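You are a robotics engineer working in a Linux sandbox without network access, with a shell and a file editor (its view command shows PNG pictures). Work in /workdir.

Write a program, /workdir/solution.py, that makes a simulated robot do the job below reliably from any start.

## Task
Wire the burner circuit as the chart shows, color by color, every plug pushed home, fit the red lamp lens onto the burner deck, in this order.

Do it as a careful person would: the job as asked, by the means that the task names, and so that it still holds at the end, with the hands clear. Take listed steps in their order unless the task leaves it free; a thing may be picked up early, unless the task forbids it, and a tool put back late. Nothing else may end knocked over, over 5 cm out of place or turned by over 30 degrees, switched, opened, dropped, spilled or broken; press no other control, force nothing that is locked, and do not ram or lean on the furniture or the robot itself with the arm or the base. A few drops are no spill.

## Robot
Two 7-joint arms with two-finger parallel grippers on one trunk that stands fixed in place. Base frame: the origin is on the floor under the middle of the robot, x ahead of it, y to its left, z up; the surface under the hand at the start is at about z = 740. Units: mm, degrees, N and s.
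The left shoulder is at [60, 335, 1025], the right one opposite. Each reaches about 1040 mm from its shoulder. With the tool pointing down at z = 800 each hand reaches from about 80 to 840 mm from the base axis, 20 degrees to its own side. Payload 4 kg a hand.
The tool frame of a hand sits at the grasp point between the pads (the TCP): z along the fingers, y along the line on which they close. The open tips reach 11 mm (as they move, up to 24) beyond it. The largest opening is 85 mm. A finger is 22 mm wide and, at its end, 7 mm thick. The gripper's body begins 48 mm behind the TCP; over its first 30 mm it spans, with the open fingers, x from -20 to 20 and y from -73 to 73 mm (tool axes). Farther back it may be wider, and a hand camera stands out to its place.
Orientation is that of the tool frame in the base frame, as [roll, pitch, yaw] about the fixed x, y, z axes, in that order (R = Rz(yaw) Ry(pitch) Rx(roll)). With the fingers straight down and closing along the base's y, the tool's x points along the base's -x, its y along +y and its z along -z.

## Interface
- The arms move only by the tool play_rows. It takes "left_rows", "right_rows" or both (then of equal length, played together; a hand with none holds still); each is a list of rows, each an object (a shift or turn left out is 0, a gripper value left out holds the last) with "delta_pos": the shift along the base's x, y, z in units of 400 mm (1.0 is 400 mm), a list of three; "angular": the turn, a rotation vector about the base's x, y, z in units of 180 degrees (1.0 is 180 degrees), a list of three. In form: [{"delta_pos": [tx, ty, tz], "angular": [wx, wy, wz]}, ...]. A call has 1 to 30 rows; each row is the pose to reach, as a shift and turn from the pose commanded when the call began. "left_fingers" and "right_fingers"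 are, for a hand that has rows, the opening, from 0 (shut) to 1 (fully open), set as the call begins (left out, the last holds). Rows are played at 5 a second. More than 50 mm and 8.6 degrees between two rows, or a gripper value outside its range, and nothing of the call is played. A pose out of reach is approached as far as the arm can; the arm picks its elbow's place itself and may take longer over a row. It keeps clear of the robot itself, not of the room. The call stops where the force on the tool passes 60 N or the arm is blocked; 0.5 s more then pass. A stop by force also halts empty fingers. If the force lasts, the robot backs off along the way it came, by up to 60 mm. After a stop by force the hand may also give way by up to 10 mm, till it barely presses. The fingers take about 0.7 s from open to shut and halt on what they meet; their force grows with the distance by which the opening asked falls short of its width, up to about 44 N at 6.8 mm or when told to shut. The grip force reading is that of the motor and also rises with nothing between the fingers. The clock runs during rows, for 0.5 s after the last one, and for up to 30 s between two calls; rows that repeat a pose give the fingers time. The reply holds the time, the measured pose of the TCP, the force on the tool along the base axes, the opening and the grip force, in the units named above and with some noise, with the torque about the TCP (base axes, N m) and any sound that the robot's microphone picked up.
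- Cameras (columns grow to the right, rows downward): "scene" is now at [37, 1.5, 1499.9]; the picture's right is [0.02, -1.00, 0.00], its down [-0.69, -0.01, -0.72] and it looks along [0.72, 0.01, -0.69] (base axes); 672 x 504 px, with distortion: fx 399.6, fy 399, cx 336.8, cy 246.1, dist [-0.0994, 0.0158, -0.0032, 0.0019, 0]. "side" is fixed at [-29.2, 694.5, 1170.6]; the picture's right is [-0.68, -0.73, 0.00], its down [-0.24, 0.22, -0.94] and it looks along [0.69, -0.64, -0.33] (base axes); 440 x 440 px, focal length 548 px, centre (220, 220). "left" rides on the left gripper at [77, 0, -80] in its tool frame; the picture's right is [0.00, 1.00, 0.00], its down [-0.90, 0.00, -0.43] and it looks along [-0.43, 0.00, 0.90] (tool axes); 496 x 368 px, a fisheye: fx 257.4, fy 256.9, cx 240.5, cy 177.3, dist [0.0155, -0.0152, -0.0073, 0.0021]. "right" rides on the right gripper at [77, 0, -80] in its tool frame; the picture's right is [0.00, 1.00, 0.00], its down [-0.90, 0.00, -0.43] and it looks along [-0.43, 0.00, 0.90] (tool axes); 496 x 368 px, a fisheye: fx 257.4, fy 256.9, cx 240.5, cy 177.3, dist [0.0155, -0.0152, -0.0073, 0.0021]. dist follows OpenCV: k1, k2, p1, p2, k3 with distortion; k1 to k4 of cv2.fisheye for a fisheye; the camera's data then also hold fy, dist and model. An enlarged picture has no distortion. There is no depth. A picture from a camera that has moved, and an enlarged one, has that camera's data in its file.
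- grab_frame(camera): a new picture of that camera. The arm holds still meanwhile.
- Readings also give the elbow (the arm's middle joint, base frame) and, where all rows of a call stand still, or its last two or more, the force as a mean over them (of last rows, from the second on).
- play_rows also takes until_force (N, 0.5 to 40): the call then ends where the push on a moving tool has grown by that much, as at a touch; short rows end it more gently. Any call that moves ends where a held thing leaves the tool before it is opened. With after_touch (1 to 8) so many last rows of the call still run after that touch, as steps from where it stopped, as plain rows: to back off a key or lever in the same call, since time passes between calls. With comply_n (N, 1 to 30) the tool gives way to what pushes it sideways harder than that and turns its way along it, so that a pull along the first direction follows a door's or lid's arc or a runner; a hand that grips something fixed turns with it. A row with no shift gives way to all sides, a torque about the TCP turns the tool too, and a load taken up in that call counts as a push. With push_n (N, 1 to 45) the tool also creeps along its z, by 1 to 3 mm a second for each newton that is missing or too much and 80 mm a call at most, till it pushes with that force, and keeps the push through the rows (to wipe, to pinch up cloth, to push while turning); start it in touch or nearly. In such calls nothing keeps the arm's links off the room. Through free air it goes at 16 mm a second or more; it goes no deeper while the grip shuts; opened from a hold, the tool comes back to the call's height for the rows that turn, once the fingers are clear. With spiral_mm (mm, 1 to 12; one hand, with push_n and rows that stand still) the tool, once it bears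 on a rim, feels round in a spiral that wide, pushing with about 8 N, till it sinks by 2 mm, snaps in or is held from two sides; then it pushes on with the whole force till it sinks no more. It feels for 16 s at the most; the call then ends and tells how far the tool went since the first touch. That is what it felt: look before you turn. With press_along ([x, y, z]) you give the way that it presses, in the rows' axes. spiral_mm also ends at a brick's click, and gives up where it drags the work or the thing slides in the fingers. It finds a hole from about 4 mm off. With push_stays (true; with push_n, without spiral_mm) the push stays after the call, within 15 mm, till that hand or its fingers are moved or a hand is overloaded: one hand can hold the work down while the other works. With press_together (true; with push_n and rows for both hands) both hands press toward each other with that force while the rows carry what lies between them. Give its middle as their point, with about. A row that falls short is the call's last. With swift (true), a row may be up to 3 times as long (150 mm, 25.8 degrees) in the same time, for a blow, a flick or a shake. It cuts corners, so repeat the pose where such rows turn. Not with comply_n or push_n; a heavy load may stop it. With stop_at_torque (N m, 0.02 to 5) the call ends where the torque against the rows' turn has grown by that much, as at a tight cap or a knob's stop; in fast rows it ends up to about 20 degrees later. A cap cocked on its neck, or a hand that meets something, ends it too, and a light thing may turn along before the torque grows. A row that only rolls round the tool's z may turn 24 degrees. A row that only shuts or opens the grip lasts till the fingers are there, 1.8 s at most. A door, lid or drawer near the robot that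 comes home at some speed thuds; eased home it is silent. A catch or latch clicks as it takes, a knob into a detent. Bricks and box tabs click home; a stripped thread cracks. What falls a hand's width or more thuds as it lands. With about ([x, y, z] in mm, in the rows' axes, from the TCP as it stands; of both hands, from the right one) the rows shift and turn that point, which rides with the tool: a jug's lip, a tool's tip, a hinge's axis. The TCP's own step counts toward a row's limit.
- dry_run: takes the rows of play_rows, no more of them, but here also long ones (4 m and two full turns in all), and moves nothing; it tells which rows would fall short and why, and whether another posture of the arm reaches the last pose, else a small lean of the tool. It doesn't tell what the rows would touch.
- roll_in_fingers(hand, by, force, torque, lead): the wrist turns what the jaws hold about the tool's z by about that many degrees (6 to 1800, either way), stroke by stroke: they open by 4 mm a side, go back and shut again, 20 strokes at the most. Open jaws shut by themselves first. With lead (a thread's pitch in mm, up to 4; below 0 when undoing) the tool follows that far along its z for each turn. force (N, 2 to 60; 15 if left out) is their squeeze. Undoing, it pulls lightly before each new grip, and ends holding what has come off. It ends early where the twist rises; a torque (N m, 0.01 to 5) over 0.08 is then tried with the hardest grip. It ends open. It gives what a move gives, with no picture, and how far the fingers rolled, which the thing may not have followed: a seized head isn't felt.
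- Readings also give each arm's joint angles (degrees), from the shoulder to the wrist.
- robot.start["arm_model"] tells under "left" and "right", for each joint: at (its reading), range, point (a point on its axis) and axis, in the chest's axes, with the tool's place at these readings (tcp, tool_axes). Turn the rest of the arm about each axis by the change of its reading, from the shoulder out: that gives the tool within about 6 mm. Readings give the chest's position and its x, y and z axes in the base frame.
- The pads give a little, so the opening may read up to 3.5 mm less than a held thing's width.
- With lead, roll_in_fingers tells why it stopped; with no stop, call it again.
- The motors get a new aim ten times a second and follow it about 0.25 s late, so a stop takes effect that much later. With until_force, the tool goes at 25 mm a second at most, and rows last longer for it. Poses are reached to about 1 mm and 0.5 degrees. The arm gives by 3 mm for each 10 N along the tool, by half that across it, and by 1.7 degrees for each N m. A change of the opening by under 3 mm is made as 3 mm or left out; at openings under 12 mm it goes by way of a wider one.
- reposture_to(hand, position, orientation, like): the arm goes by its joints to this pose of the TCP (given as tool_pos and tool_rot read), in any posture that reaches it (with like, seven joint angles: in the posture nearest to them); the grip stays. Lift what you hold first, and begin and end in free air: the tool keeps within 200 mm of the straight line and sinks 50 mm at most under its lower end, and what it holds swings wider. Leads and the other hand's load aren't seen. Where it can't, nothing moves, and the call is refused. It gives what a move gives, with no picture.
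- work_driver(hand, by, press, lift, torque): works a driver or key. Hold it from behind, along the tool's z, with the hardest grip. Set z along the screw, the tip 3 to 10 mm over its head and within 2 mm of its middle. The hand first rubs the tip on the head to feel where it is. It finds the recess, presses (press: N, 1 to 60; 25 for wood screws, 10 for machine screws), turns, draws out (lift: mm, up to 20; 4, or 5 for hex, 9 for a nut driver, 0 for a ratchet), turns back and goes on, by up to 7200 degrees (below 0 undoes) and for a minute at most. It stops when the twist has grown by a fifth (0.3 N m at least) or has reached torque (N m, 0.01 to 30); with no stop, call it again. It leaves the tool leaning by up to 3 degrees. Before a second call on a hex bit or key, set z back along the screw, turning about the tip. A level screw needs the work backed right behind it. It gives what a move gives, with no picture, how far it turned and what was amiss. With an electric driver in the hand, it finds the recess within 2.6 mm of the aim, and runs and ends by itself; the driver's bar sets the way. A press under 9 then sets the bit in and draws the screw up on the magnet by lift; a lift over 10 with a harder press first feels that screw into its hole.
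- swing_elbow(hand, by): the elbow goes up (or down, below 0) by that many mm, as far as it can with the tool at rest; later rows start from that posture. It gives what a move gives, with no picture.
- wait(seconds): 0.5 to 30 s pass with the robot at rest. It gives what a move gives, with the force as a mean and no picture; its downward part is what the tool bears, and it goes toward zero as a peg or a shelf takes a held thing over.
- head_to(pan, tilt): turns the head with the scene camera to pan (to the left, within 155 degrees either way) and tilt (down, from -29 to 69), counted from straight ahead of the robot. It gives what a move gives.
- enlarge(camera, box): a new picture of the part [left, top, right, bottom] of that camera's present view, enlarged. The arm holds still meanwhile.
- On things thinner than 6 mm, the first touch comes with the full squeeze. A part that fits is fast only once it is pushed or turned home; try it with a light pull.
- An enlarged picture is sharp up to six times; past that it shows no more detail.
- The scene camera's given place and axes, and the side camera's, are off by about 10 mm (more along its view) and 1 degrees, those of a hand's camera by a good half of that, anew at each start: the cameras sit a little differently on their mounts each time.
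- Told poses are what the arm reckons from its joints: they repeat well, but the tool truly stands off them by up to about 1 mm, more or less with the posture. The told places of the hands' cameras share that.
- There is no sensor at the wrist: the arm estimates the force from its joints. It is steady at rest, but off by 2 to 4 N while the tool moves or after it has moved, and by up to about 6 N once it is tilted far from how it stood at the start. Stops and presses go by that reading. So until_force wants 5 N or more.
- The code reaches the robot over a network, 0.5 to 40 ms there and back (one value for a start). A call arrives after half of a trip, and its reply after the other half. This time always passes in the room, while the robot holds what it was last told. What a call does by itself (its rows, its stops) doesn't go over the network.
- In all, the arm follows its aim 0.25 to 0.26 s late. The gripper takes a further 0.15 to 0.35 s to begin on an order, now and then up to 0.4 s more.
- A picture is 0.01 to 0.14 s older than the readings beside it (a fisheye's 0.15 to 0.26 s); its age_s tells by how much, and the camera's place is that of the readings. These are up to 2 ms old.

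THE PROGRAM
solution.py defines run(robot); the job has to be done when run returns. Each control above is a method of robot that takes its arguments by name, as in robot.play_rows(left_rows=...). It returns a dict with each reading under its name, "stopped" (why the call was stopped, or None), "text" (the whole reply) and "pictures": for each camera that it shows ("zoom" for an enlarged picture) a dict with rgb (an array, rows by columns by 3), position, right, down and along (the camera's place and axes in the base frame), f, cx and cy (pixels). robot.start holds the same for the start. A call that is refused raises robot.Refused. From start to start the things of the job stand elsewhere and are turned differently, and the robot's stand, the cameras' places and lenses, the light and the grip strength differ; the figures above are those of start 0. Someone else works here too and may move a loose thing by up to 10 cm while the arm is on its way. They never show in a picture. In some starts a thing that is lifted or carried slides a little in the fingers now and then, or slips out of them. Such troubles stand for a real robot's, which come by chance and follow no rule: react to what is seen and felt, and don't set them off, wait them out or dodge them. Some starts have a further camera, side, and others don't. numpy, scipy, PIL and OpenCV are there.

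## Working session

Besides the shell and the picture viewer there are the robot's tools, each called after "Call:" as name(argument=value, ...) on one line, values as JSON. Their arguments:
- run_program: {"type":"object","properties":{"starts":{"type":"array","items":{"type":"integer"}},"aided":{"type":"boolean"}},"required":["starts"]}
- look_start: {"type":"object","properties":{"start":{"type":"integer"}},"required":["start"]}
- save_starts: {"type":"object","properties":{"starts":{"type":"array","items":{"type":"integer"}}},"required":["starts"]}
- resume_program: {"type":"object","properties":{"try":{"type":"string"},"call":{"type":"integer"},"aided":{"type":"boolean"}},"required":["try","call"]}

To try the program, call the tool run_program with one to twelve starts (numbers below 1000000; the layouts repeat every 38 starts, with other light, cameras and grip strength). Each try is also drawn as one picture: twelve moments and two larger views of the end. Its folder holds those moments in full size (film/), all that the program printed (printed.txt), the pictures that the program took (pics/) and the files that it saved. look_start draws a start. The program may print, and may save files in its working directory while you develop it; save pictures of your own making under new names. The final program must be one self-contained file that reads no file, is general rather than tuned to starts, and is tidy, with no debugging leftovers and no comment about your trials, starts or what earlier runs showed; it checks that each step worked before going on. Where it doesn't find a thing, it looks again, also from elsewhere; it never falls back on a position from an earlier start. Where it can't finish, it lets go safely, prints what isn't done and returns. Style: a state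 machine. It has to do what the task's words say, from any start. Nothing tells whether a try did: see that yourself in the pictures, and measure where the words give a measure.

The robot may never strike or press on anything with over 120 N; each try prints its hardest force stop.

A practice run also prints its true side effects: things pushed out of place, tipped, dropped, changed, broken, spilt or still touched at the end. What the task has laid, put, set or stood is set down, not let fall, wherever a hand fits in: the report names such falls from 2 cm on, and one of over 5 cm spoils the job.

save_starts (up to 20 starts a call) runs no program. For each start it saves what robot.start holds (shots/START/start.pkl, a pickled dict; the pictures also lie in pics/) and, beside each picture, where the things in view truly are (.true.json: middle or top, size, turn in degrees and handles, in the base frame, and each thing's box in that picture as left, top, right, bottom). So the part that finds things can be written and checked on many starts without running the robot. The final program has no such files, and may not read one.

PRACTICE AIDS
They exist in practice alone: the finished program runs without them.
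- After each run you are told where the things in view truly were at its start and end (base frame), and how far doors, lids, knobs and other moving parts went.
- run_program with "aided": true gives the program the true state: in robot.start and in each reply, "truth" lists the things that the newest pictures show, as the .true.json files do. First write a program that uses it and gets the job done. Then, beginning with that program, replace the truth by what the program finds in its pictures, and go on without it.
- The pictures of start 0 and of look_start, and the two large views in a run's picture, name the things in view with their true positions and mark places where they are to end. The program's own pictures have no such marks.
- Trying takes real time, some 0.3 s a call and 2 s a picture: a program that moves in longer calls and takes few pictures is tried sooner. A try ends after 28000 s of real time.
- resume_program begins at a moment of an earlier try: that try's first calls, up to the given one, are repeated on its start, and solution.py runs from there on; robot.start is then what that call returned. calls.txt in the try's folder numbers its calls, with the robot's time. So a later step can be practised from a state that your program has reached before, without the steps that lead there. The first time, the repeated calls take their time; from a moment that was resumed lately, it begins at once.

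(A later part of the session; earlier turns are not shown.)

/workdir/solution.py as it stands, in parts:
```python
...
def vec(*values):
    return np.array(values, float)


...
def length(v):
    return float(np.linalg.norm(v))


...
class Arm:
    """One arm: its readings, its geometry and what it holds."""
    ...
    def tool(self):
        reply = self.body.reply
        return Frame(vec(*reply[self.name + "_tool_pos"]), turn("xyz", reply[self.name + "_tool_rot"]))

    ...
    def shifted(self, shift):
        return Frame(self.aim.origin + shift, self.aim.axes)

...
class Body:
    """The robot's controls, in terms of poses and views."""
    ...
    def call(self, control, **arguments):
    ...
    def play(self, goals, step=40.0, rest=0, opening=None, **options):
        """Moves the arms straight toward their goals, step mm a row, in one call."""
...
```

```bash
cd /workdir && cat src/b_vision.py
```

```text
# ---------------------------------------------------------------- pictures

class View:
    """An enlarged picture with its camera; mount is the camera's offset from its told pose."""

    def __init__(self, name, picture, mount, hands=()):
        self.name = name
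        self.rgb = cv2.GaussianBlur(picture["rgb"].astype(np.float32), (0, 0), 0.8)
        self.told = Frame(vec(*picture["position"]),
                          np.array([picture["right"], picture["down"], picture["along"]], float).T)
        self.focal = picture["f"]
        self.centre = vec(picture["cx"], picture["cy"])
        self.mount = mount
        self.hands = hands
        self.maps = {}

    def camera(self, mount=None):
        mount = self.mount if mount is None else mount
        return Frame(self.told.outer(mount[:3]), self.told.axes @ spin(mount[3:]))

    def project(self, points, mount=None):
        local = self.camera(mount).inner(points)
        return local[..., :2] / np.maximum(local[..., 2:], 1.0) * self.focal + self.centre

    def rays(self, pixels):
        flat = (pixels - self.centre) / self.focal
        return unit(np.concatenate([flat, np.ones_like(flat[..., :1])], -1)) @ self.camera().axes.T

    def on_level(self, pixels, height):
        origin, rays = self.camera().origin, self.rays(pixels)
        return origin + rays * (height - origin[2]) / np.minimum(rays[..., 2:], -1e-3)

    def scale(self, point):
        """Pixels for each mm at that place."""
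        return self.focal / max(self.camera().inner(point)[2], 1.0)

    def shows(self, points, margin=3):
        pixels = self.project(points)
        return np.all((pixels > margin) & (pixels < vec(*self.rgb.shape[1::-1]) - margin), -1)

    @cached_property
    def fingers(self):
        """A mask of the pixels that the fingers cover."""
        mask = np.zeros(self.rgb.shape[:2], np.float32)
        for tool, opening in self.hands:
            for half, thick, end in ((FINGER_HALF + 0.7, 8, FINGER_TIP + 0.7), (8, 14, 19), (16, 26, -22)):
                for side in (-1, 1):
                    faces = side * (opening / 2 + vec(-0.7, thick))
                    corners = tool.outer(grid((-half, half), faces, (end - 45, end)))
                    if self.camera().inner(corners)[:, 2].min() > 10:
                        cv2.fillConvexPoly(mask, cv2.convexHull(self.project(corners).round().astype(np.int32)), 1)
        return mask

    def hidden(self, points):
        """Which points lie behind a finger or outside the picture."""
        return self.sample(self.fingers, points, outside=1.0) > 0.5

    @staticmethod
    def read(image, pixels, outside=0.0):
        return map_coordinates(image, [pixels[..., 1], pixels[..., 0]], order=1, cval=outside)

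    def sample(self, image, points, outside=0.0):
        return self.read(image, self.project(points), outside)

    def paint(self, colour):
        """How much each pixel has the colour, from 0 to 1."""
        if colour not in self.maps:
            hue, saturation, value = cv2.split(cv2.cvtColor(self.rgb, cv2.COLOR_RGB2HSV))
            if colour == "black":
                usual = np.percentile(value, 70)
                share = ramp(value / usual, 0.62, 0.36) * ramp(saturation * value, 34, 18)
            else:
                middle, width = HUES[colour]
                off = (hue - middle + 180) % 360 - 180
                share = np.exp(-0.5 * (off / width) ** 4) * ramp(saturation, 0.22, 0.45) * ramp(value, 15, 35)
            self.maps[colour] = share.astype(np.float32)
        return self.maps[colour]

    def slopes(self, blur):
        """The products xx, xy and yy of the colours' slopes, scaled so that a clear edge gives about 1."""
        smooth = cv2.GaussianBlur(self.rgb, (0, 0), blur)
        dy, dx = (slope * blur for slope in np.gradient(smooth, axis=(0, 1)))
        xx, xy, yy = ((a * b).sum(2) for a, b in ((dx, dx), (dx, dy), (dy, dy)))
        return [part / (xx + yy + 40) for part in (xx, xy, yy)]


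# ---------------------------------------------------------------- plugs in pictures

# Groups of (along, across) probes round a plug, each with the weight of its colour.
PLUG_PROBES = (
    (0.55, grid((-2, -7, -12, -17, -22), (-3.6, 0, 3.6))),
    (0.15, grid((-26, -29), (-1.5, 1.5))),
    (0.30, grid((-35, -38, -41), (0,))),
    (-0.25, grid((-3, -9, -15, -21), (8.5,))),
    (-0.25, grid((-3, -9, -15, -21), (-8.5,))),
    (-0.30, grid((-33, -38), (-5.5, 5.5))),
    (-0.45, grid((3, 8), (-3.6, 0, 3.6))),
)
PROBE_PLACES = np.concatenate([places for _, places in PLUG_PROBES])
PROBE_WEIGHTS = np.concatenate([np.full(len(places), weight / len(places)) for weight, places in PLUG_PROBES])


def plug_scores(view, colour, shoulders, axes):
    """How well plugs in these poses explain the picture; 1 is a perfect match."""
    scores = np.empty(len(shoulders))
    for first in range(0, len(shoulders), 20000):
        part = slice(first, first + 20000)
        shoulder, axis = shoulders[part, None], axes[part, None]
        across = np.cross(axis, unit(shoulder - view.camera().origin))
        sine = np.linalg.norm(across, axis=-1, keepdims=True).clip(0.3, 1)
        past_rim = (PROBE_PLACES[:, :1] > 0) * BODY_RADIUS * np.sqrt(1 - sine ** 2) / sine
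        points = shoulder + axis * (PROBE_PLACES[:, :1] + past_rim) + unit(across) * PROBE_PLACES[:, 1:]
        scores[part] = view.sample(view.paint(colour), points) @ PROBE_WEIGHTS
    return scores


def coloured_pixels(view, colour, scale, spacing):
    """Pixels, about spacing mm apart, that could be in the middle of a plug."""
    smooth = cv2.GaussianBlur(view.paint(colour), (0, 0), 2.0 * scale)
    surround = cv2.GaussianBlur(view.paint(colour), (0, 0), 10.0 * scale)
    free = cv2.GaussianBlur(view.fingers, (0, 0), 2.0 * scale) < 0.1
    step = max(1, int(spacing * scale))
    rows, columns = np.nonzero((free & (smooth > 0.5) & (smooth > surround + 0.1))[::step, ::step])
    return np.stack([columns, rows], 1) * float(step)


def best_plugs(views, colour, middles, directions, level=False, count=6):
    """The best distinct plugs with the middle of the body at one of middles."""
    def rate(middle, axis):
        return np.mean([plug_scores(view, colour, middle + 12 * axis, axis) for view in views], 0)

    middle, axis = np.repeat(middles, len(directions), 0), np.tile(directions, (len(middles), 1))
    scores = rate(middle, axis)
    free = vec(1, 1, 0 if level else 1)
    noise = np.random.default_rng(0)
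    found = []
    while len(found) < count and len(scores) and scores.max() > 0.25:
        best = scores.argmax()
        place, way = middle[best], axis[best]
        for spread in (2.0, 1.2, 0.7):
            places = place + noise.normal(0, spread, (400, 3)) * free
            ways = unit(way + noise.normal(0, spread / 18, (400, 3)) * free)
            top = np.argsort(rate(places, ways))[-20:]
            place, way = places[top].mean(0), unit(ways[top].mean(0))
        scores[np.linalg.norm(middle - middle[best], axis=1) < 10] = 0
        if all(length(other.at(-12) - place) > 9 for other in found):
            found.append(Part(place + 12 * way, way, float(rate(place[None], way[None])[0])))
    return sorted(found, key=lambda plug: -plug.score)


def lying_plugs(view, colour, near, reach, admits):
    """Plugs that lie level at the height of near, within reach of it and at places that admits lets through."""
    middles = view.on_level(coloured_pixels(view, colour, view.scale(near), 2.5), near[2])
    middles = middles[np.all(abs(middles - near) < reach, 1) & admits(middles)]
    return best_plugs([view], colour, middles, heading(np.arange(0.0, 360, 12)), level=True)


def hanging_plug(views, colour, near, reach):
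    """The plug that hangs within reach of a place, from two or more views, or None."""
    first = views[0]
    eye = first.camera().origin
    rays = first.rays(coloured_pixels(first, colour, first.scale(near), 2.5))
    depths = length(near - eye) + np.arange(-reach, reach, 2.5)
    middles = (eye + rays[:, None] * depths[:, None]).reshape(-1, 3)
    middles = middles[np.linalg.norm(middles - near, axis=1) < reach]
    for view in views[1:]:
        middles = middles[view.sample(view.paint(colour), middles) > 0.4]
    middles = middles[::1 + len(middles) // 8000]
    slopes = np.linspace(-0.6, 0.6, 5)
    found = best_plugs(views, colour, middles, unit(grid(slopes, slopes, (-1,))), count=3)
    return found[0] if found else None


def plug_outline(plug, eye):
    """Points on a plug's outline as seen from eye, their outward directions, and which are of the pin."""
    across = unit(np.cross(plug.axis, plug.face - eye))
    toward = unit(np.cross(plug.axis, across))
    sight = unit(plug.face - eye)
    ahead = toward if (toward @ sight) * (plug.axis @ sight) < 0 else -toward
    points, outward, pin = [], [], []

    def add(point, direction, of_pin=False):
        points.append(point)
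        outward.append(direction)
        pin.append(of_pin)

    for side in (across, -across):
        for along in np.arange(-1.0, -BODY_LENGTH, -2):
            add(plug.at(along) + side * BODY_RADIUS, side)
        slope = (BODY_RADIUS - TAIL_RADIUS) / TAPER_LENGTH
        for back in (2.5, 4, 5.5, 7):
            add(plug.at(-BODY_LENGTH - back) + side * (BODY_RADIUS - slope * back), side - slope * plug.axis)
        for share in (0.42, 0.55, 0.68, 0.8):
            rim = side * share + ahead * np.sqrt(1 - share ** 2)
            add(plug.face + rim * BODY_RADIUS, plug.axis + 0.3 * share * side)
        for share in (0.72, 0.8):
            rim = side * share - ahead * np.sqrt(1 - share ** 2)
            add(plug.at(-BODY_LENGTH - TAPER_LENGTH) + rim * TAIL_RADIUS, -plug.axis + 0.3 * share * side)
        for along in (4.5, 5.8, 7.1, 8.4, 9.7):
            add(plug.at(along) + side * PIN_RADIUS, side, True)
        for share in (0.1, 0.3):
            rim = side * share + ahead * np.sqrt(1 - share ** 2)
            add(plug.at(PIN_LENGTH) + rim * TIP_RADIUS, plug.axis, True)
    return np.array(points), np.array(outward), np.array(pin)


# ---------------------------------------------------------------- the lens in pictures

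def lens_spots(view, near, reach):
    """Places at the height of near and within reach of it that show a red patch as large and round as the lens."""
    glint = cv2.getStructuringElement(cv2.MORPH_ELLIPSE, (1 + 2 * int(2.5 * view.scale(near)),) * 2)
    red = cv2.morphologyEx(view.paint("red"), cv2.MORPH_CLOSE, glint)
    depth = cv2.distanceTransform((red > 0.5).astype(np.uint8), cv2.DIST_L2, 5)
    circle = heading(np.arange(0.0, 360, 15))[:, :2]
    spots = []
    while depth.max() > 4 * view.scale(near):
        pixel = vec(*np.unravel_index(depth.argmax(), depth.shape)[::-1])
        radius = depth.max()
        place = view.on_level(pixel, near[2])
        scale = view.scale(place)
        cv2.circle(depth, pixel.astype(int).tolist(), int(2.5 * radius), 0, -1)
        inside, outside = (view.read(red, pixel + circle * size * scale).mean() for size in (6.5, 13))
        score = inside - outside - abs(radius / scale - 8) / 4
        if score > 0.3 and np.all(abs(place - near) < reach):
            spots.append(Part(place + UP * LENS_MIDDLE, -UP, float(score)))
    return sorted(spots, key=lambda spot: -spot.score)


def lens_outline(lens, eye):
    """Points on the lens's outline as seen from eye, their outward directions, and that all border on its colour."""
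    middle = lens.at(LENS_MIDDLE)
    sight = middle - eye
    plane = crosswise(unit(sight))
    circle = heading(np.arange(0.0, 360, 7.5))[:, :2]
    rays = np.concatenate([lens.at(-back) + radius * circle @ crosswise(lens.axis) for back, radius in LENS_RINGS]) - eye
    sides = ConvexHull(rays * (sight @ sight / (rays @ sight))[:, None] @ plane.T).equations
    reaches = -sides[:, 2] / np.maximum(circle @ sides[:, :2].T, 1e-9)
    points = middle + circle * reaches.min(1)[:, None] @ plane
    return points, sides[reaches.argmin(1), :2] @ plane, np.zeros(len(points), bool)


def resting_lens(views, spots, table):
    """The lens, standing or fallen over, from its spot in each of two views; or None."""
    eyes = [view.camera().origin for view in views]
    planes = [crosswise(unit(spot - eye)) for spot, eye in zip(spots, eyes)]
    middle = np.linalg.lstsq(np.concatenate(planes), np.concatenate([plane @ eye for plane, eye in zip(planes, eyes)]),
                             rcond=None)[0]

    def fit(axis):
        doubt = vec(0.01, 0.01, 1) if axis[2] else vec(1, 1, 0.02)
        return fit_part(views, "red", lens_outline, Part(middle - LENS_MIDDLE * axis, axis),
                        lambda lens: (lens.axis - axis) / doubt, (2.0, 1.2, 0.6, 0.3))

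    lens = fit(-UP)
    if lens.score < 0.9:
        lens = max([lens, *map(fit, heading(np.arange(0.0, 360, 45)))], key=lambda lens: lens.score)
    if lens.axis[2] < -0.9 and 2.2 < lens.face[2] - table < 5:
        lens = Part(lens.at(-LENS_RINGS[1][0]), UP, lens.score)
    return lens if lens.score > 0.6 else None


# ---------------------------------------------------------------- fitting outlines

def find_edges(view, colour, points, outward, plain, reach):
    """The edges next to these outline points: their pixels, their normals and how clear each is.

    Unless a point is plain, the colour is expected on its inner side.
    """
    pixels = view.project(points)
    normals = unit(view.project(points + outward * 0.2) - pixels)
    scale = view.scale(points.mean(0))
    spread = max(reach * scale, 1.2)
    offsets = np.arange(-np.ceil(2.5 * spread) - 2, np.ceil(2.5 * spread) + 2.1, 0.5)
    line = pixels[:, None] + normals[:, None] * offsets[:, None]
    beside = normals[:, None, ::-1] * [-1, 1] * 0.35 * scale
    band = np.stack([line - beside, line, line + beside])
    profile = np.stack([view.read(view.rgb[..., channel], band).mean(0) for channel in range(3)], -1)
    strength = np.linalg.norm(profile[:, 3:] - profile[:, :-3], axis=-1)
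    offsets = offsets[3:] - 0.75
    line = pixels[:, None] + normals[:, None] * offsets[:, None]
    gap = normals[:, None] * max(0.6 * scale, 2.0)
    drop = view.read(view.paint(colour), line - gap) - view.read(view.paint(colour), line + gap)
    liking = np.where(plain[:, None], 0.6, 0.1 + 0.9 * np.clip(drop, 0, 1))
    peaks = (strength >= np.roll(strength, 1, 1)) & (strength >= np.roll(strength, -1, 1))
    merit = peaks * np.sqrt(strength) * liking * np.exp(-0.5 * (offsets / spread) ** 2)
    rows, best = np.arange(len(points)), merit[:, 1:-1].argmax(1) + 1
    before, top, after = (strength[rows, best + step] for step in (-1, 0, 1))
    offset = offsets[best] + 0.25 * np.clip((after - before) / (2 * top - before - after + 1e-6), -2, 2)
    clear = ramp(top, 3, 14) * np.sqrt(liking[rows, best]) * ~view.hidden(points)
    return pixels + normals * offset[:, None], normals, clear


def fit_part(views, colour, outline, guess, constraints, reaches=(1.4, 0.9, 0.5, 0.3, 0.3), slack=(0.3, 0.3)):
    """Fits a part's outline to the edges in the views, each of which may be off by its slack.

    constraints(part) gives further residuals, in standard deviations. The score of the result is
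    the share of the visible outline that lies on an edge, in the view where that is least.
    """
    sideways = crosswise(guess.axis)

    def posed(x):
        return Part(guess.face + x[:3], unit(guess.axis + x[3:5] @ sideways / 20))

    def drawn(x, index):
        camera = views[index].camera()
        points, outward, plain = outline(posed(x), camera.origin)
        return points + camera.axes[:, :2] @ x[5 + 3 * index:7 + 3 * index] * slack[index], outward, plain

    def misses(x, index):
        pixels, normals, _ = edges[index]
        return np.sum((views[index].project(drawn(x, index)[0]) - pixels) * normals, 1) + x[7 + 3 * index] / 2

    def residuals(x):
        parts = [constraints(posed(x)), x[5:]]
        for index, view in enumerate(views):
            miss, soft = misses(x, index), max(0.5 * reach * view.scale(guess.face), 0.8)
            parts.append(edges[index][2] * miss / np.sqrt(1 + (miss / soft) ** 2) / 1.2)
        return np.concatenate(parts)

    x = np.zeros(5 + 3 * len(views))
    for reach in reaches:
        edges = [find_edges(view, colour, *drawn(x, index), reach) for index, view in enumerate(views)]
        x = least_squares(residuals, x, max_nfev=8).x
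    shares = []
    for index, view in enumerate(views):
        close = abs(misses(x, index)) < max(0.3 * view.scale(guess.face), 1.2)
        shares.append(np.sum(close & (edges[index][2] > 0.3)) / max(np.sum(~view.hidden(drawn(x, index)[0])), 8))
    part = posed(x)
    part.score = float(min(shares))
    return part


def search_held(views, colour, outline, held, tool):
    """The pose near held, flat between the pads, that fits the edges best; both in the tool's frame."""
    part = held.out_of(tool)
    outlines = []
    for view in views:
        points, outward, plain = outline(part, view.camera().origin)
        normals = unit(view.project(points + outward * 0.2) - view.project(points))
        blur = 0.4 * view.scale(part.face)
        outlines.append((view, tool.inner(points) - held.face, normals, plain, view.slopes(blur), 2.5 * blur))

    def rate(changes):
        swings = turn("y", changes[:, 2:])
        faces = held.face + np.insert(changes[:, :2], 1, 0, axis=1)
        total = 0
        for view, local, normals, plain, slopes, gap in outlines:
            pixels = view.project(tool.outer(local @ swings.transpose(0, 2, 1) + faces[:, None]))
            xx, xy, yy = (view.read(part, pixels) for part in slopes)
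            edge = xx * normals[:, 0] ** 2 + 2 * xy * normals[:, 0] * normals[:, 1] + yy * normals[:, 1] ** 2
            inside, outside = (view.read(view.paint(colour), pixels + way * gap * normals) for way in (-1, 1))
            merit = np.where(plain, edge * (1 - 0.5 * inside), edge * (0.4 + 0.6 * np.clip(inside - outside, 0, 1)))
            total = total + ((merit - 0.3) * (view.read(view.fingers, pixels, 1.0) < 0.5)).sum(1)
        return total - np.linalg.norm(changes / vec(6, 6, 10), axis=1)

    coarse = grid(np.arange(-12, 12.1, 1), np.arange(-12, 12.1, 1), np.arange(-24, 24.1, 3))
    steps = vec(-0.7, -0.35, 0, 0.35, 0.7)
    fine = (coarse[np.argsort(rate(coarse))[-20:], None] + grid(steps, steps, steps * 3)).reshape(-1, 3)
    dx, dz, swing = fine[rate(fine).argmax()]
    return Part(held.face + vec(dx, 0, dz), turn("y", swing) @ held.axis)
```

```bash
cd /workdir && cat src/c_deck.py dev/hooks.py dev/sum.sh dev/lg.sh dev/b1.py dev/lib.py dev/sv.py; ls dev runs
```

```text
# ---------------------------------------------------------------- the deck in pictures

def deck_rim(inset, height):
    x, y = DECK_HALF[0] - inset, DECK_HALF[1] - inset
    return np.concatenate([grid((-x, x), np.linspace(-y, y, 14), (height,)),
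                           grid(np.linspace(-x, x, 7), (-y, y), (height,))])


# Colour, weight and probes in the deck's frame: its wooden border, the black switch, the white blocks.
DECK_PROBES = (
    ("wood", 1.0, deck_rim(6, 12)),
    ("wood", -0.6, deck_rim(-16, 0)),
    ("wood", -0.4, deck_rim(30, 14)),
    ("black", 0.6, grid((-48, -17, 8), (22, 44, 72, 94), (42,))),
    ("black", -0.6, np.concatenate([grid((-25, 4, 28), (-40, -18), (38,)), grid((55,), (20, 50, 80), (38,))])),
)


def find_deck(view):
    """The deck's frame as far as one picture from afar tells it, or None."""
    def rate(poses):
        cos, sin = np.cos(np.radians(poses[:, 2:])), np.sin(np.radians(poses[:, 2:]))
        total = 0
        for colour, weight, probes in DECK_PROBES:
            x, y, z = probes.T
            points = np.stack([poses[:, :1] + cos * x - sin * y, poses[:, 1:2] + sin * x + cos * y,
                               TABLE_Z + z + 0 * cos], -1)
            total = total + weight * view.sample(maps[colour], points).mean(1)
        return total

    blur = 3.0 * view.scale(vec(600, 0, TABLE_Z))
    maps = {colour: cv2.GaussianBlur(view.paint(colour), (0, 0), blur) for colour in ("wood", "black")}
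    poses = grid(np.arange(380, 780, 9), np.arange(-270, 270, 9), np.arange(-12, 13, 4))
    best = poses[rate(poses).argmax()]
    poses = best + grid(np.arange(-8, 9, 2), np.arange(-8, 9, 2), np.arange(-3, 3.1, 0.75))
    scores = rate(poses)
    x, y, yaw = poses[scores.argmax()]
    return Frame(vec(x, y, TABLE_Z), turn("z", yaw)) if scores.max() > 0.5 else None


def find_sockets(view, deck, reach, slack):
    """The pixel of each socket that shows clearly.

    All may be off their places in the deck's frame by up to reach together and by slack each.
    """
    density, rim = 4, 12
    radius = np.hypot(*np.meshgrid(*[np.arange(-rim, rim + 1) / density] * 2))
    ring = cv2.GaussianBlur((radius > 2.15).astype(np.float32), (0, 0), 1.3)
    mask = (radius < 2.95).astype(np.float32)
    cells, play = int((reach + slack) * density), int(slack * density)
    steps = np.arange(-cells - rim, cells + rim + 1) / density
    patch = grid(steps, steps, (0,)).reshape(len(steps), len(steps), 3)
    grey = view.rgb.mean(2)
    matches = {}
    for name, local in SOCKETS.items():
        place = deck.outer(local)
        if view.shows(place, 8) and not view.hidden(place[None])[0]:
            flat = view.sample(grey, place + patch).astype(np.float32)
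            match = cv2.matchTemplate(flat, ring, cv2.TM_CCOEFF_NORMED, mask=mask)
            matches[name] = np.nan_to_num(match, posinf=0, neginf=0).clip(0, 1)
    if not matches:
        return {}
    window = np.ones((2 * play + 1,) * 2, np.uint8)
    votes = sum(cv2.dilate(match, window) ** 4 for match in matches.values())
    common = np.unravel_index(cv2.GaussianBlur(votes, (0, 0), play / 2).argmax(), votes.shape)
    low = np.maximum(np.array(common) - play, 1)
    found = {}
    for name, match in matches.items():
        part = match[:-1, :-1][low[0]:common[0] + play + 1, low[1]:common[1] + play + 1]
        if part.size == 0 or part.max() < 0.78:
            continue
        row, column = low + np.unravel_index(part.argmax(), part.shape)
        fine = [np.clip(0.5 * (c - a) / (2 * b - a - c + 1e-6), -1, 1)
                for a, b, c in (match[row - 1:row + 2, column], match[row, column - 1:column + 2])]
        shift = vec(row + fine[0] - cells, column + fine[1] - cells, 0) / density
        found[name] = view.project(deck.outer(SOCKETS[name]) + shift)
    return found


def adjust(sightings, deck, mounts):
    """Fits the deck's frame and the cameras' mounts to the sockets seen.

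    The mounts are changed in place. Gives the frame and the usual miss in pixels.
    """
    names = list(mounts)
    doubt = np.concatenate([vec(10, 10, 15, 1, 1, 1) * (1.0 if name == "scene" else 0.6) for name in names])

    def unpack(x):
        cameras = dict(zip(names, x[4:4 + len(doubt)].reshape(-1, 6)))
        return Frame(x[:3], turn("z", x[3])), cameras, x[4 + len(doubt):].reshape(-1, 3)

    def misses(x):
        frame, cameras, sags = unpack(x)
        return np.concatenate([
            view.project(frame.outer([SOCKETS[name] for name in seen]) + sag, cameras[view.name]) - list(seen.values())
            for (view, seen), sag in zip(sightings, sags)]).ravel()

    def residuals(x):
        miss = misses(x)
        return np.concatenate([np.sign(miss) * np.sqrt(np.log1p(miss ** 2)) / 0.3, [(x[2] - TABLE_Z) / 5],
                               x[4:4 + len(doubt)] / doubt, x[4 + len(doubt):] / 0.5])

    x = np.concatenate([deck.origin, [azimuth_of(deck.axes[:, 0])], *mounts.values(), np.zeros(3 * len(sightings))])
    x = least_squares(lambda x: np.concatenate([misses(x) / 3, residuals(x)[-len(x) + 3:]]), x, max_nfev=8).x
    x = least_squares(residuals, x, max_nfev=15).x
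    frame, cameras, _ = unpack(x)
    for name in names:
        mounts[name][:] = cameras[name]
    return frame, float(np.median(abs(misses(x))))


def socket_shift(view, deck, near):
    """By how much, across the line of sight to near, the sockets show off their places; None if unseen."""
    seen = find_sockets(view, deck, 2.0, 0.8)
    if not seen:
        return None
    places = deck.outer([SOCKETS[name] for name in seen])
    pixels = np.array(list(seen.values()))
    weights = 1 / (1 + np.linalg.norm(places - near, axis=1, keepdims=True) / 40)

    def residuals(shift):
        return np.concatenate([((view.project(places + shift) - pixels) * weights).ravel(), shift / 1.5])

    return least_squares(residuals, np.zeros(3), loss="soft_l1", max_nfev=10).x



# ================= development hooks (not part of the final program) =================
import pickle as _pk, time as _tm, traceback as _tb, os as _os
np.set_printoptions(suppress=True, precision=1, linewidth=200)
_D = dict(n=0, truth=[], job=None, pic=0)
def _log(*a):
    with open('log.txt', 'a') as f: print(*a, file=f)
_call = Body.call
def _hcall(self, control, **kw):
    _D['n'] += 1
    try: r = _call(self, control, **kw)
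    except Trouble as e:
        _log('  #%d REFUSED' % _D['n'], e); raise
    if control in ('enlarge', 'grab_frame'):
        _D['truth'] = r.get('truth', []); _D['pic'] = r['pictures'].get('zoom'); return r
    if control == 'head_to': return r
    ex = {k[:40]: str(v)[:70] for k, v in r.items() if k not in self.robot.start and 'allow' not in k and 'mean force' not in k and 'stops so far' not in k}
    s = '  #%d %.0fs %s' % (_D['n'], r['clock'], control[:4])
    for arm in self.arms:
        if arm.name + '_rows' in kw or kw.get('hand') == arm.name or (control == 'wait' and arm.held is not None):
            s += ' %s%s F%s w%.1f' % (arm.name[0].upper(), arm.tool.origin, arm.force.round(), arm.opening)
            if control == 'reposture_to': s += ' q%s' % np.round(r[arm.name + '_joint angles']).astype(int)
            elif arm.held is not None and (arm.upright or not _D['job'].wires):
                d = arm.held.out_of(arm.tool).face - (_D['job'].socket(arm) if _D['job'].wires else _D['job'].deck.outer(LAMP))
                if length(d) < 35: s += ' REL%s' % d
    _log(s, {k: v for k, v in kw.items() if k in ('until_force', 'push_n', 'spiral_mm')} or '', ex or '', 'STOP ' + str(r['stopped'])[:60] if r['stopped'] else '')
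    return r
Body.call = _hcall
_look = Body.look
def _hlook(self, name, point, radius):
    v = _look(self, name, point, radius); v.n = _D['n']; v.truth = _D['truth']
    _os.makedirs('v', exist_ok=True)
    _pk.dump(dict(name=name, picture=_D['pic'], mount=v.mount.copy(), truth=v.truth, point=point,
                  hands=[(t.origin, t.axes, o) for t, o in v.hands], state=_D.get('state'),
                  colour=_D['job'].colour, seated=set(_D['job'].seated),
                  deck=None if _D['job'].deck is None else (_D['job'].deck.origin, _D['job'].deck.axes)), open('v/%04d.pkl' % v.n, 'wb'))
    return v
Body.look = _hlook
def _vs(view, colour, p):
    T = [t for t in view.truth if t['name'] == colour + ' bullet plug']
    s = '%s tilt %.1f az %.0f s%.2f' % (p.at(-9), angle_between(p.axis, -UP), azimuth_of(p.axis), p.score)
    if T:
        t = min(T, key=lambda t: length(p.at(-9) - t['centre'])); s += ' err%s truetilt %d' % (p.at(-9) - t['centre'], t['tilt'])
    return s
def _wrap(name, show):
    f = globals()[name]
    def g(*a, **k):
        t = _tm.process_time(); r = f(*a, **k); _log('   >', name, '%.1fs' % (_tm.process_time() - t), show(r, *a)); return r
    globals()[name] = g
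def _keep(views, r, lens=False):
    with open('fits.pkl', 'ab') as f: _pk.dump(([v.n for v in views], [(p.face, p.axis, p.score) for p in r], lens), f)
    return [v.n for v in views]
_wrap('fit_part', lambda r, views, c, o, *a: '%s %s' % (_keep(views, [r], o is lens_outline), _vs(views[-1], c if o is plug_outline else 'none', r)))
_wrap('lens_spots', lambda r, view, *a: '%s %s' % (view.n, [(p.face.round().tolist(), round(p.score, 2)) for p in r[:3]]))
_wrap('hanging_plug', lambda r, views, c, *a: r and '%s %s' % ([v.n for v in views], _vs(views[-1], c, r)))
_wrap('lying_plugs', lambda r, view, c, *a: '%s %s' % (_keep([view], r), ' | '.join(_vs(view, c, p) for p in r[:3])))
_wrap('find_deck', lambda r, *a: r and (r.origin, azimuth_of(r.axes[:, 0])))
_wrap('adjust', lambda r, s, d, m: (r[0].origin, round(azimuth_of(r[0].axes[:, 0]), 2), round(r[1], 2), [len(x[1]) for x in s], m))
_wrap('socket_shift', lambda r, v, *a: (v.n, r))
def _state(name):
    f = getattr(Job, name)
    def g(self, *a):
        _D['job'] = self; _D['state'] = name; _log('==', name, self.wires[0][0] if self.wires else '', 'after #%d' % _D['n'])
        try: return f(self, *a)
        except Exception as e:
            _log('!! TROUBLE', name, e if isinstance(e, Trouble) else _tb.format_exc()); raise
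    g.__name__ = name; setattr(Job, name, g)
for _n in 'survey calibrate find_wire inspect_wire grasp_wire lay_wire check_work turn_lens lift_wire catch_plug change_over measure_plugs insert_plug check_wires hang_wire unplug reseat recover find_lens inspect_lens raise_lens lift_lens fit_lens check_lens give_up finish'.split():
    if hasattr(Job, _n): _state(_n)
#!/bin/bash
# sum.sh RUN : one block a start
for d in /workdir/runs/$1_start*; do echo "## $(basename $d) calls $(tail -1 $d/calls.txt | cut -d' ' -f1) snaps $(grep -c "'heard': '.*\(snap\|click\)" $d/log.txt)"; grep -E "TROUBLE|STOP|thud|REFUSED|Error|crack" $d/log.txt -n | grep -v "'until_force'" | cut -c1-${2:-130} | head -${3:-12}; done
#!/bin/bash
# lg.sh run pattern
d=$(ls -d /workdir/runs/* | tail -1); [ "$1" != - ] && d=$(ls -d /workdir/runs/$1* | head -1)
grep -E "$2" $d/log.txt | sed -e "s/{'stopped in row[^}]*}//; s/'stopped in row[^}]*}//; s/STOP stopped in row.*/STOP/; s/'until_force'/uf/" | cut -c1-${3:-200}
exec(open('/workdir/dev/lib.py').read())
from collections import defaultdict
D=defaultdict(list)
for s in range(38):
    d=json.load(open(f'/workdir/shots/{s}/pics/000_scene.true.json'))
    c=[t for t in d['things'] if t['name']=='burner deck'][0]['centre']; D[(round(c[0]),round(c[1]))].append(s)
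print(dict(sorted(D.items())))
st=pickle.load(open('/workdir/shots/9/start.pkl','rb'))
class R: start=st
b=Body(R)
rng=np.random.default_rng(0)
def hold(plug,az):
    tw=90-angle_between(plug.axis,heading(az)); lean=np.clip(LEAN+np.sign(tw)*max(abs(tw)-4,0),27,43)
    tilt=align(-UP,plug.axis); axes=tilt@attitude(az,lean); corner=plug.at(-5)+tilt@heading(az)*5
    return Frame(corner-axes@vec(FINGER_HALF,0,FINGER_TIP)+24*unit(heading(az)+.4*UP),axes)
for x,y,z in ((370,-180,860),(428,-180,860),(370,-45,860),(370,-100,860),(370,-100,920),(370,-180,940),(428,-100,860),(428,-100,920),(370,0,920),(428,0,860),(428,0,920)):
    row=[]
    for tilt in (0,20):
        S=[]
        for k in range(200):
            p=Part(vec(x,y,z-9)+rng.uniform(-1,1,3)*vec(30,30,25),unit(-UP+np.tan(np.radians(tilt))*heading(rng.uniform(0,360))))
            S.append(b.right.stretch(hold(p,220)))
        row.append('tilt%d ok %.2f min %d'%(tilt,np.mean(np.array(S)>243),min(S)))
    print((x,y,z),row)
import sys,glob,pickle,time,json
sys.path.insert(0,'/workdir/dev')
from montage import montage
for f in sorted(glob.glob('/workdir/src/*.py')): exec(compile(open(f).read(),f,'exec'))
np.set_printoptions(suppress=True,precision=2,linewidth=170)
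def draw(view,plugs,size=400,crop=None):
    I=np.clip(view.rgb[:,:,::-1],0,255).astype(np.uint8).copy()
    o=np.zeros(2);k=size/max(I.shape)
    if crop is not None and plugs:
        c=view.project(plugs[0].at(-8));r=crop*view.scale(plugs[0].face);o=c-r;k=size/(2*r)
    I=cv2.warpAffine(I,np.array([[k,0,-o[0]*k],[0,k,-o[1]*k]]),(size,size),flags=cv2.INTER_CUBIC)
    for p in plugs:
        P=(lens_outline if getattr(p,'lens',0) else plug_outline)(p,view.camera().origin)[0]
        for u,h in zip((view.project(P)-o)*k,view.hidden(P)):
            if abs(u).max()<5000: cv2.circle(I,(int(u[0]*8),int(u[1]*8)),8,(255,0,255) if h else (0,255,0),-1,cv2.LINE_AA,3)
    return I
def rundir(r):
    ds=sorted(glob.glob('/workdir/runs/*'))
    return ds[-1] if r=='-' else [d for d in ds if d.split('/')[-1].startswith(str(r))][0]
def loadv(r,n):
    d=pickle.load(open(rundir(r)+'/v/%04d.pkl'%n,'rb'))
    v=View(d['name'],d['picture'],d['mount'],[(Frame(a,b),o) for a,b,o in d['hands']]);v.d=d;v.n=n;v.truth=d['truth']
    v.deck=d['deck'] and Frame(*d['deck']);return v
def fits(r):
    out={}
    try:
      with open(rundir(r)+'/fits.pkl','rb') as f:
        while True:
            ns,ps,*l=pickle.load(f); P=[Part(*p) for p in ps]
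            for p in P: p.lens=l and l[0]
            for n in ns: out[n]=P
    except (EOFError,FileNotFoundError): return out
# sv.py run size n n n ...   (n may be a-b)
exec(open('/workdir/dev/lib.py').read())
r=sys.argv[1];size=int(sys.argv[2]);F=fits(r);have=sorted(int(f[-8:-4]) for f in glob.glob(rundir(r)+'/v/*.pkl'))
ns=[]
for a in sys.argv[3:]:
    ns+=[n for n in have if int(a.split('-')[0])<=n<=int(a.split('-')[-1])]
ims=[draw(loadv(r,n),F.get(n,[]),size) for n in ns]
cv2.imwrite('/workdir/view/a.png',montage(ims,min(len(ims),max(1,1600//size)),['%d %s'%(n,loadv(r,n).name[0]) for n in ns]))
dev:
b1.py
ba0.pkl
ba0.py
base.py
c1.py
col.py
fitl.py
hooks.py
k2.py
kin.py
last.py
lg.sh
lib.py
m2.py
meas.py
montage.py
p1.py
p2.py
sum.sh
sv.py
t2.py
t3.py
t4.py
t5.py
t6.py
u1.py
v9.py

runs:
003_start0
004_start0
005_start0
006_start0
007_start0
008_start0
009_start0
010_start0
011_start0
012_start0
013_start0
014_start0
015_start0
016_start0
017_start0
018_start0
019_start0
019_start1
019_start2
019_start5
020_start2
021_start1
021_start3
021_start4
021_start5
021_start8
022_start3
023_start14
023_start21
023_start7
023_start9
```

```bash
cd /workdir && ls runs/023_start7 runs/023_start7/film | head -50
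```

```text
runs/023_start7:
calls.txt
film
film.png
fits.pkl
log.txt
pics
printed.txt
solution.py
v

runs/023_start7/film:
00_0s.png
01_42s.png
02_78s.png
03_166s.png
04_233s.png
05_309s.png
06_426s.png
07_438s.png
08_547s.png
09_622s.png
10_681s.png
11_773s.png
```

View /workdir/runs/023_start7/film.png

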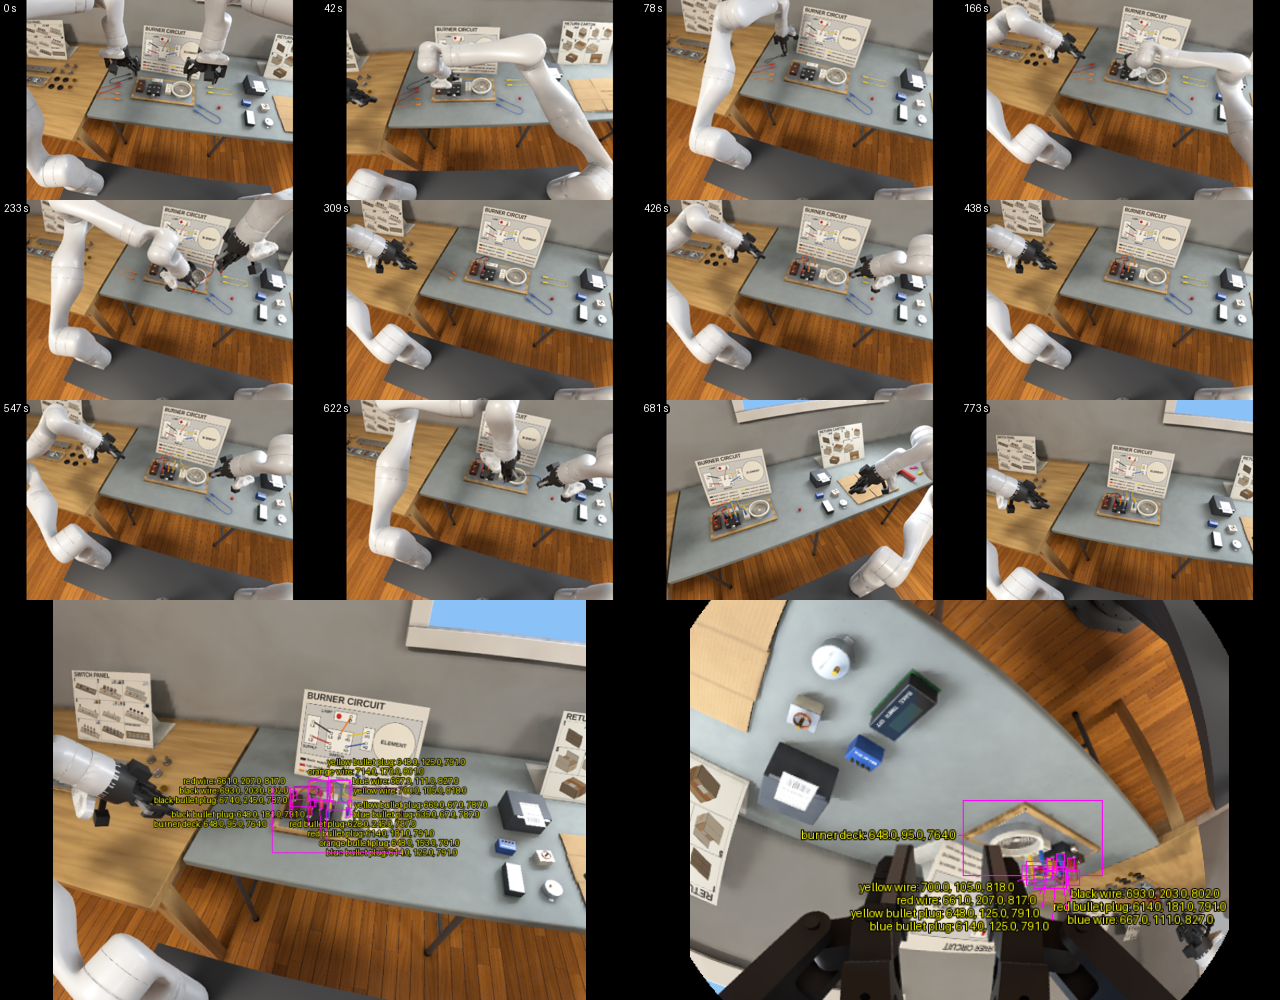

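```bash
cd /workdir && dev/lg.sh 023_start7 "push_n|insert_plug" 170 | head -70; python dev/b1.py
```

```text
== insert_plug black after #95
  #100 137s play L[663.1 252.2 816.9] F[-4.  2.  6.] w10.8 REL[-0.1  0.   9.1] {'push_n': 7}  
  #101 140s play L[663.4 251.8 809.2] F[-5.  3. 15.] w10.8 REL[ 0.4 -0.6  1.5] {'push_n': 18}  
  #102 142s play L[663.3 252.1 807.2] F[-10.   4.  28.] w10.8 REL[ 0.6 -0.4 -0.4] {'push_n': 28} {'heard': 'snap'} 
  #103 144s play L[663.8 252.  807.5] F[-2. -1.  3.] w10.8 REL[ 0.4 -0.2 -0.4] {'push_n': 2}  
== insert_plug black after #107
  #113 160s play R[638.6 173.4 818.4] F[-3. -2.  7.] w10.4 REL[-0.4  0.5  5.4] {'push_n': 7}  
  #114 162s play R[638.6 173.5 812.4] F[-6. -6. 17.] w10.4 REL[-0.2  0.7 -0.5] {'push_n': 18} {'heard': 'snap'} 
  #115 165s play R[638.9 173.7 812.5] F[-2. -1.  2.] w10.4 REL[-0.2  0.8 -0.5] {'push_n': 2}  
== insert_plug red after #191
  #196 262s play L[617.  252.4 817.8] F[-2.  2.  6.] w10.8 REL[ 0.3 -0.3  9.7] {'push_n': 7}  
  #197 264s play L[617.2 251.8 811.7] F[-6.  2. 18.] w10.8 REL[ 0.8 -1.   3.8] {'push_n': 18}  
  #198 266s play L[617.4 251.6 807.2] F[-6.  2. 27.] w10.8 REL[ 1.3 -1.4 -0.5] {'push_n': 28} {'heard': 'snap'} 
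  #199 269s play L[617.9 251.6 807.5] F[-0. -3.  2.] w10.8 REL[ 1.2 -1.2 -0.6] {'push_n': 2}  
== insert_plug red after #203
  #209 283s play R[604.3 173.3 818. ] F[-2. -4.  6.] w10.0 REL[-0.2  0.1  5.7] {'push_n': 7}  
  #210 286s play R[604.3 173.2 812.2] F[-5. -7. 18.] w10.0 REL[-0.   0.1  0. ] {'push_n': 18} {'heard': 'snap'} 
  #211 288s play R[604.7 173.4 812.4] F[-0. -2.  1.] w10.0 REL[0.1 0.1 0.1] {'push_n': 2}  
== insert_plug orange after #290
  #296 387s play L[633.4 150.3 817.5] F[-3. -0.  4.] w10.8 REL[-0.5  0.4  6.4] {'push_n': 7}  
  #297 389s play L[634.  149.8 810.2] F[-6.  1. 18.] w10.8 REL[ 0.4  0.  -0.8] {'push_n': 18} {'heard': 'snap'} 
  #298 391s play L[634.4 150.1 810.4] F[-1. -3.  2.] w10.8 REL[ 0.5  0.2 -0.7] {'push_n': 2}  
== insert_plug orange after #302
  #308 408s play R[696.5 118.7 814.2] F[-2. -1.  4.] w10.0 REL[0.1 0.3 5.7] {'push_n': 7}  
  #309 410s play R[697.  118.7 812.4] F[-6. -4. 18.] w10.0 REL[0.9 0.8 4.1] {'push_n': 18}  
  #310 412s play R[697.6 119.3 811.7] F[-10.  -8.  28.] w10.0 REL[1.9 1.6 3.6] {'push_n': 28}  
  #311 415s play R[697.7 119.5 810.1] F[-11. -10.  37.] w10.0 REL[2.3 2.  2.2] {'push_n': 37}  
  #312 416s play R[698.1 120.1 801.7] F[-2. -1.  3.] w10.0 REL[ 2.3  2.5 -6.4] {'push_n': 45} {'heard': 'snap',  STOP
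  #313 418s play R[698.1 120.1 801.7] F[ 0. -0.  2.] w10.0 REL[ 2.3  2.5 -6.4] {'push_n': 2}  
== insert_plug yellow after #389
  #394 514s play L[637.4 124.7 819.5] F[-1.  1.  4.] w10.4 REL[0.5 0.2 6.8] {'push_n': 7}  
  #395 516s play L[637.7 124.4 812.1] F[-7.  5. 17.] w10.4 REL[ 1.  -0.1 -0.5] {'push_n': 18} {'heard': 'snap'} 
  #396 519s play L[637.9 124.5 812.3] F[1. 2. 2.] w10.4 REL[ 1.  -0.  -0.4] {'push_n': 2}  
== insert_plug yellow after #400
  #406 534s play R[657.5  57.6 813.7] F[-2. -1.  6.] w10.8 REL[-0.1  0.5  5.4] {'push_n': 7}  
  #407 536s play R[657.7  57.8 807.8] F[-4. -4. 18.] w10.8 REL[ 0.5  1.  -0.3] {'push_n': 18} {'heard': 'snap'} 
  #408 538s play R[657.8  57.9 808. ] F[3. 3. 2.] w10.8 REL[ 0.3  0.8 -0.3] {'push_n': 2}  
== insert_plug blue after #484
  #489 636s play L[603.6 125.3 821.5] F[-2.  2.  7.] w10.4 REL[0.3 0.  9.2] {'push_n': 7}  
  #490 638s play L[603.3 125.1 816. ] F[-7.  3. 18.] w10.4 REL[ 0.2 -0.1  3.8] {'push_n': 18}  
  #491 641s play L[603.6 125.3 811.7] F[-9.  5. 27.] w10.4 REL[ 0.7  0.  -0.4] {'push_n': 28} {'heard': 'snap'} 
  #492 643s play L[604.1 125.4 811.9] F[-1.  1.  2.] w10.4 REL[ 0.7  0.1 -0.4] {'push_n': 2}  
== insert_plug blue after #496
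  #502 659s play R[623.4  57.6 813.3] F[-2. -2.  6.] w10.8 REL[0.2 0.3 5.4] {'push_n': 7}  
  #503 661s play R[623.5  57.9 807.4] F[-3. -5. 18.] w10.8 REL[ 0.6  0.8 -0.3] {'push_n': 18} {'heard': 'snap'} 
  #504 664s play R[623.7  58.1 807.6] F[ 2. -0.  2.] w10.8 REL[ 0.5  0.8 -0.3] {'push_n': 2}  
  #553 730s play R[695.7 163.1 808.1] F[-2. -1.  5.] w16.0 REL[-0.3  0.1  1.8] {'push_n': 7}  
  #554 733s play R[696.2 163.6 807.8] F[-5. -4. 18.] w16.0 REL[0.5 0.7 1.5] {'push_n': 18}  
  #555 735s play R[696.6 163.1 805.9] F[-10.  -7.  27.] w16.0 REL[ 1.   0.3 -0.3] {'push_n': 28} {'heard': 'snap'} 
  #556 737s play R[696.7 163.1 806. ] F[2. 2. 2.] w16.0 REL[ 0.8  0.1 -0.3] {'push_n': 2}  
{(498, 45): [8, 31], (548, 45): [24], (598, -55): [3, 5, 9, 11, 14, 23, 29], (598, 45): [1, 2, 12, 18, 19, 22, 28, 33, 35], (648, -105): [36], (648, -55): [6], (648, -5): [0, 4, 10, 13, 15, 16, 17, 20, 21, 25, 26, 27, 32, 34], (648, 45): [30], (648, 95): [7, 37]}
(370, -180, 860) ['tilt0 ok 0.00 min 161', 'tilt20 ok 0.27 min 84']
(428, -180, 860) ['tilt0 ok 0.41 min 204', 'tilt20 ok 0.56 min 151']
(370, -45, 860) ['tilt0 ok 0.65 min 206', 'tilt20 ok 0.58 min 159']
(370, -100, 860) ['tilt0 ok 0.09 min 182', 'tilt20 ok 0.41 min 128']
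(370, -100, 920) ['tilt0 ok 0.78 min 218', 'tilt20 ok 0.62 min 172']
(370, -180, 940) ['tilt0 ok 0.71 min 216', 'tilt20 ok 0.56 min 166']
(428, -100, 860) ['tilt0 ok 0.89 min 226', 'tilt20 ok 0.68 min 157']
(428, -100, 920) ['tilt0 ok 1.00 min 255', 'tilt20 ok 0.85 min 202']
(370, 0, 920) ['tilt0 ok 1.00 min 266', 'tilt20 ok 0.93 min 204']
(428, 0, 860) ['tilt0 ok 1.00 min 273', 'tilt20 ok 0.95 min 220']
(428, 0, 920) ['tilt0 ok 1.00 min 308', 'tilt20 ok 1.00 min 245']
```

```bash
cd /workdir && sed -n '304,314p' runs/023_start7/calls.txt | cut -c1-200; dev/lg.sh 023_start7 "#30[2-9] |#31[0-3] " 220; cat dev/t6.py | head -40
```

```text
304 402.1 s play_rows
305 403.8 s play_rows
306 403.9 s enlarge
307 405.4 s play_rows
308 407.7 s play_rows
309 410.1 s play_rows
310 412.4 s play_rows
311 414.7 s play_rows
312 415.8 s play_rows
313 418.1 s play_rows
314 420.0 s play_rows
  #302 399s play L[517.  375.4 970.4] F[-2. -2. -1.] w20.4   
  #303 400s play L[517.3 375.2 970.1] F[-3. -2. -1.] w20.4   
  #304 402s play R[666.7 118.  926.4] F[-3. -1. -1.] w10.0   
  #305 404s play R[697.  118.  836.5] F[-1. -1. -2.] w10.0 REL[ 0.5 -0.3 28. ]   
  #307 405s play R[697.6 118.1 824.4] F[-0. -1. -1.] w10.0 REL[ 1.2 -0.3 15.9]   
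  #308 408s play R[696.5 118.7 814.2] F[-2. -1.  4.] w10.0 REL[0.1 0.3 5.7] {'push_n': 7}  
  #309 410s play R[697.  118.7 812.4] F[-6. -4. 18.] w10.0 REL[0.9 0.8 4.1] {'push_n': 18}  
  #310 412s play R[697.6 119.3 811.7] F[-10.  -8.  28.] w10.0 REL[1.9 1.6 3.6] {'push_n': 28}  
  #311 415s play R[697.7 119.5 810.1] F[-11. -10.  37.] w10.0 REL[2.3 2.  2.2] {'push_n': 37}  
  #312 416s play R[698.1 120.1 801.7] F[-2. -1.  3.] w10.0 REL[ 2.3  2.5 -6.4] {'push_n': 45} {'heard': 'snap',  STOP
  #313 418s play R[698.1 120.1 801.7] F[ 0. -0.  2.] w10.0 REL[ 2.3  2.5 -6.4] {'push_n': 2}  
exec(open('/workdir/dev/lib.py').read())
v=loadv('019_start0',44); P=lying_plugs(v,'black',v.d['point'],150); print([(p.at(-9).round(),round(p.score,2)) for p in P])
I=draw(v,P,500); M=cv2.resize(v.fingers,(500,500)); I[...,0]=np.maximum(I[...,0],(M*160).astype(np.uint8))
v=loadv('019_start0',46); J=draw(v,[],500);M=cv2.resize(v.fingers,(500,500)); J[...,0]=np.maximum(J[...,0],(M*160).astype(np.uint8))
cv2.imwrite('view/a.png',np.hstack([I,J]))
```

```bash
cd /workdir && cat > dev/p3.py <<'EOF'

def run(robot):
    body = Body.__new__(Body)
    body.robot, body.reply = robot, robot.start
    arm = Arm.__new__(Arm); arm.body, arm.name, arm.side = body, 'right', -1
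    arm.aim = arm.tool; arm.held=None
    body.arms=[arm]
    K = KK
    def show(tag, r): print(tag, arm.tool.origin, arm.force.round(), r.get('heard'), r['stopped'], np.round(r['right_moment'],2))
    last = 7
    for force in (7, 18, 28, 37, 2):
        back = -arm.aim.axes[:, 2] * [1, 1, 0] * K * (max(force,7) - last); last = force
        r = body.play({arm: arm.shifted(back)}, step=max(length(back)/4,1e-3), rest=5 if force!=7 else 8, push_n=force, press_along=[0,0,-1])
        show(force, r)
    r=body.play({arm: arm.aim}, rest=3, opening=20); show('open', r)
    body.play({arm: arm.shifted(vec(-40,-30,60))}, step=15)
    r=body.call('grab_frame', camera='right'); print([ (t['name'],t['centre'],t['tilt']) for t in r.get('truth',[]) if 'orange bullet' in t['name']])
EOF
(cat src/*.py; echo "np.set_printoptions(suppress=True, precision=1); KK=0.19"; cat dev/p3.py) > solution.py; python dev/sv.py 023_start7 700 306
```

```text
(no output)
```

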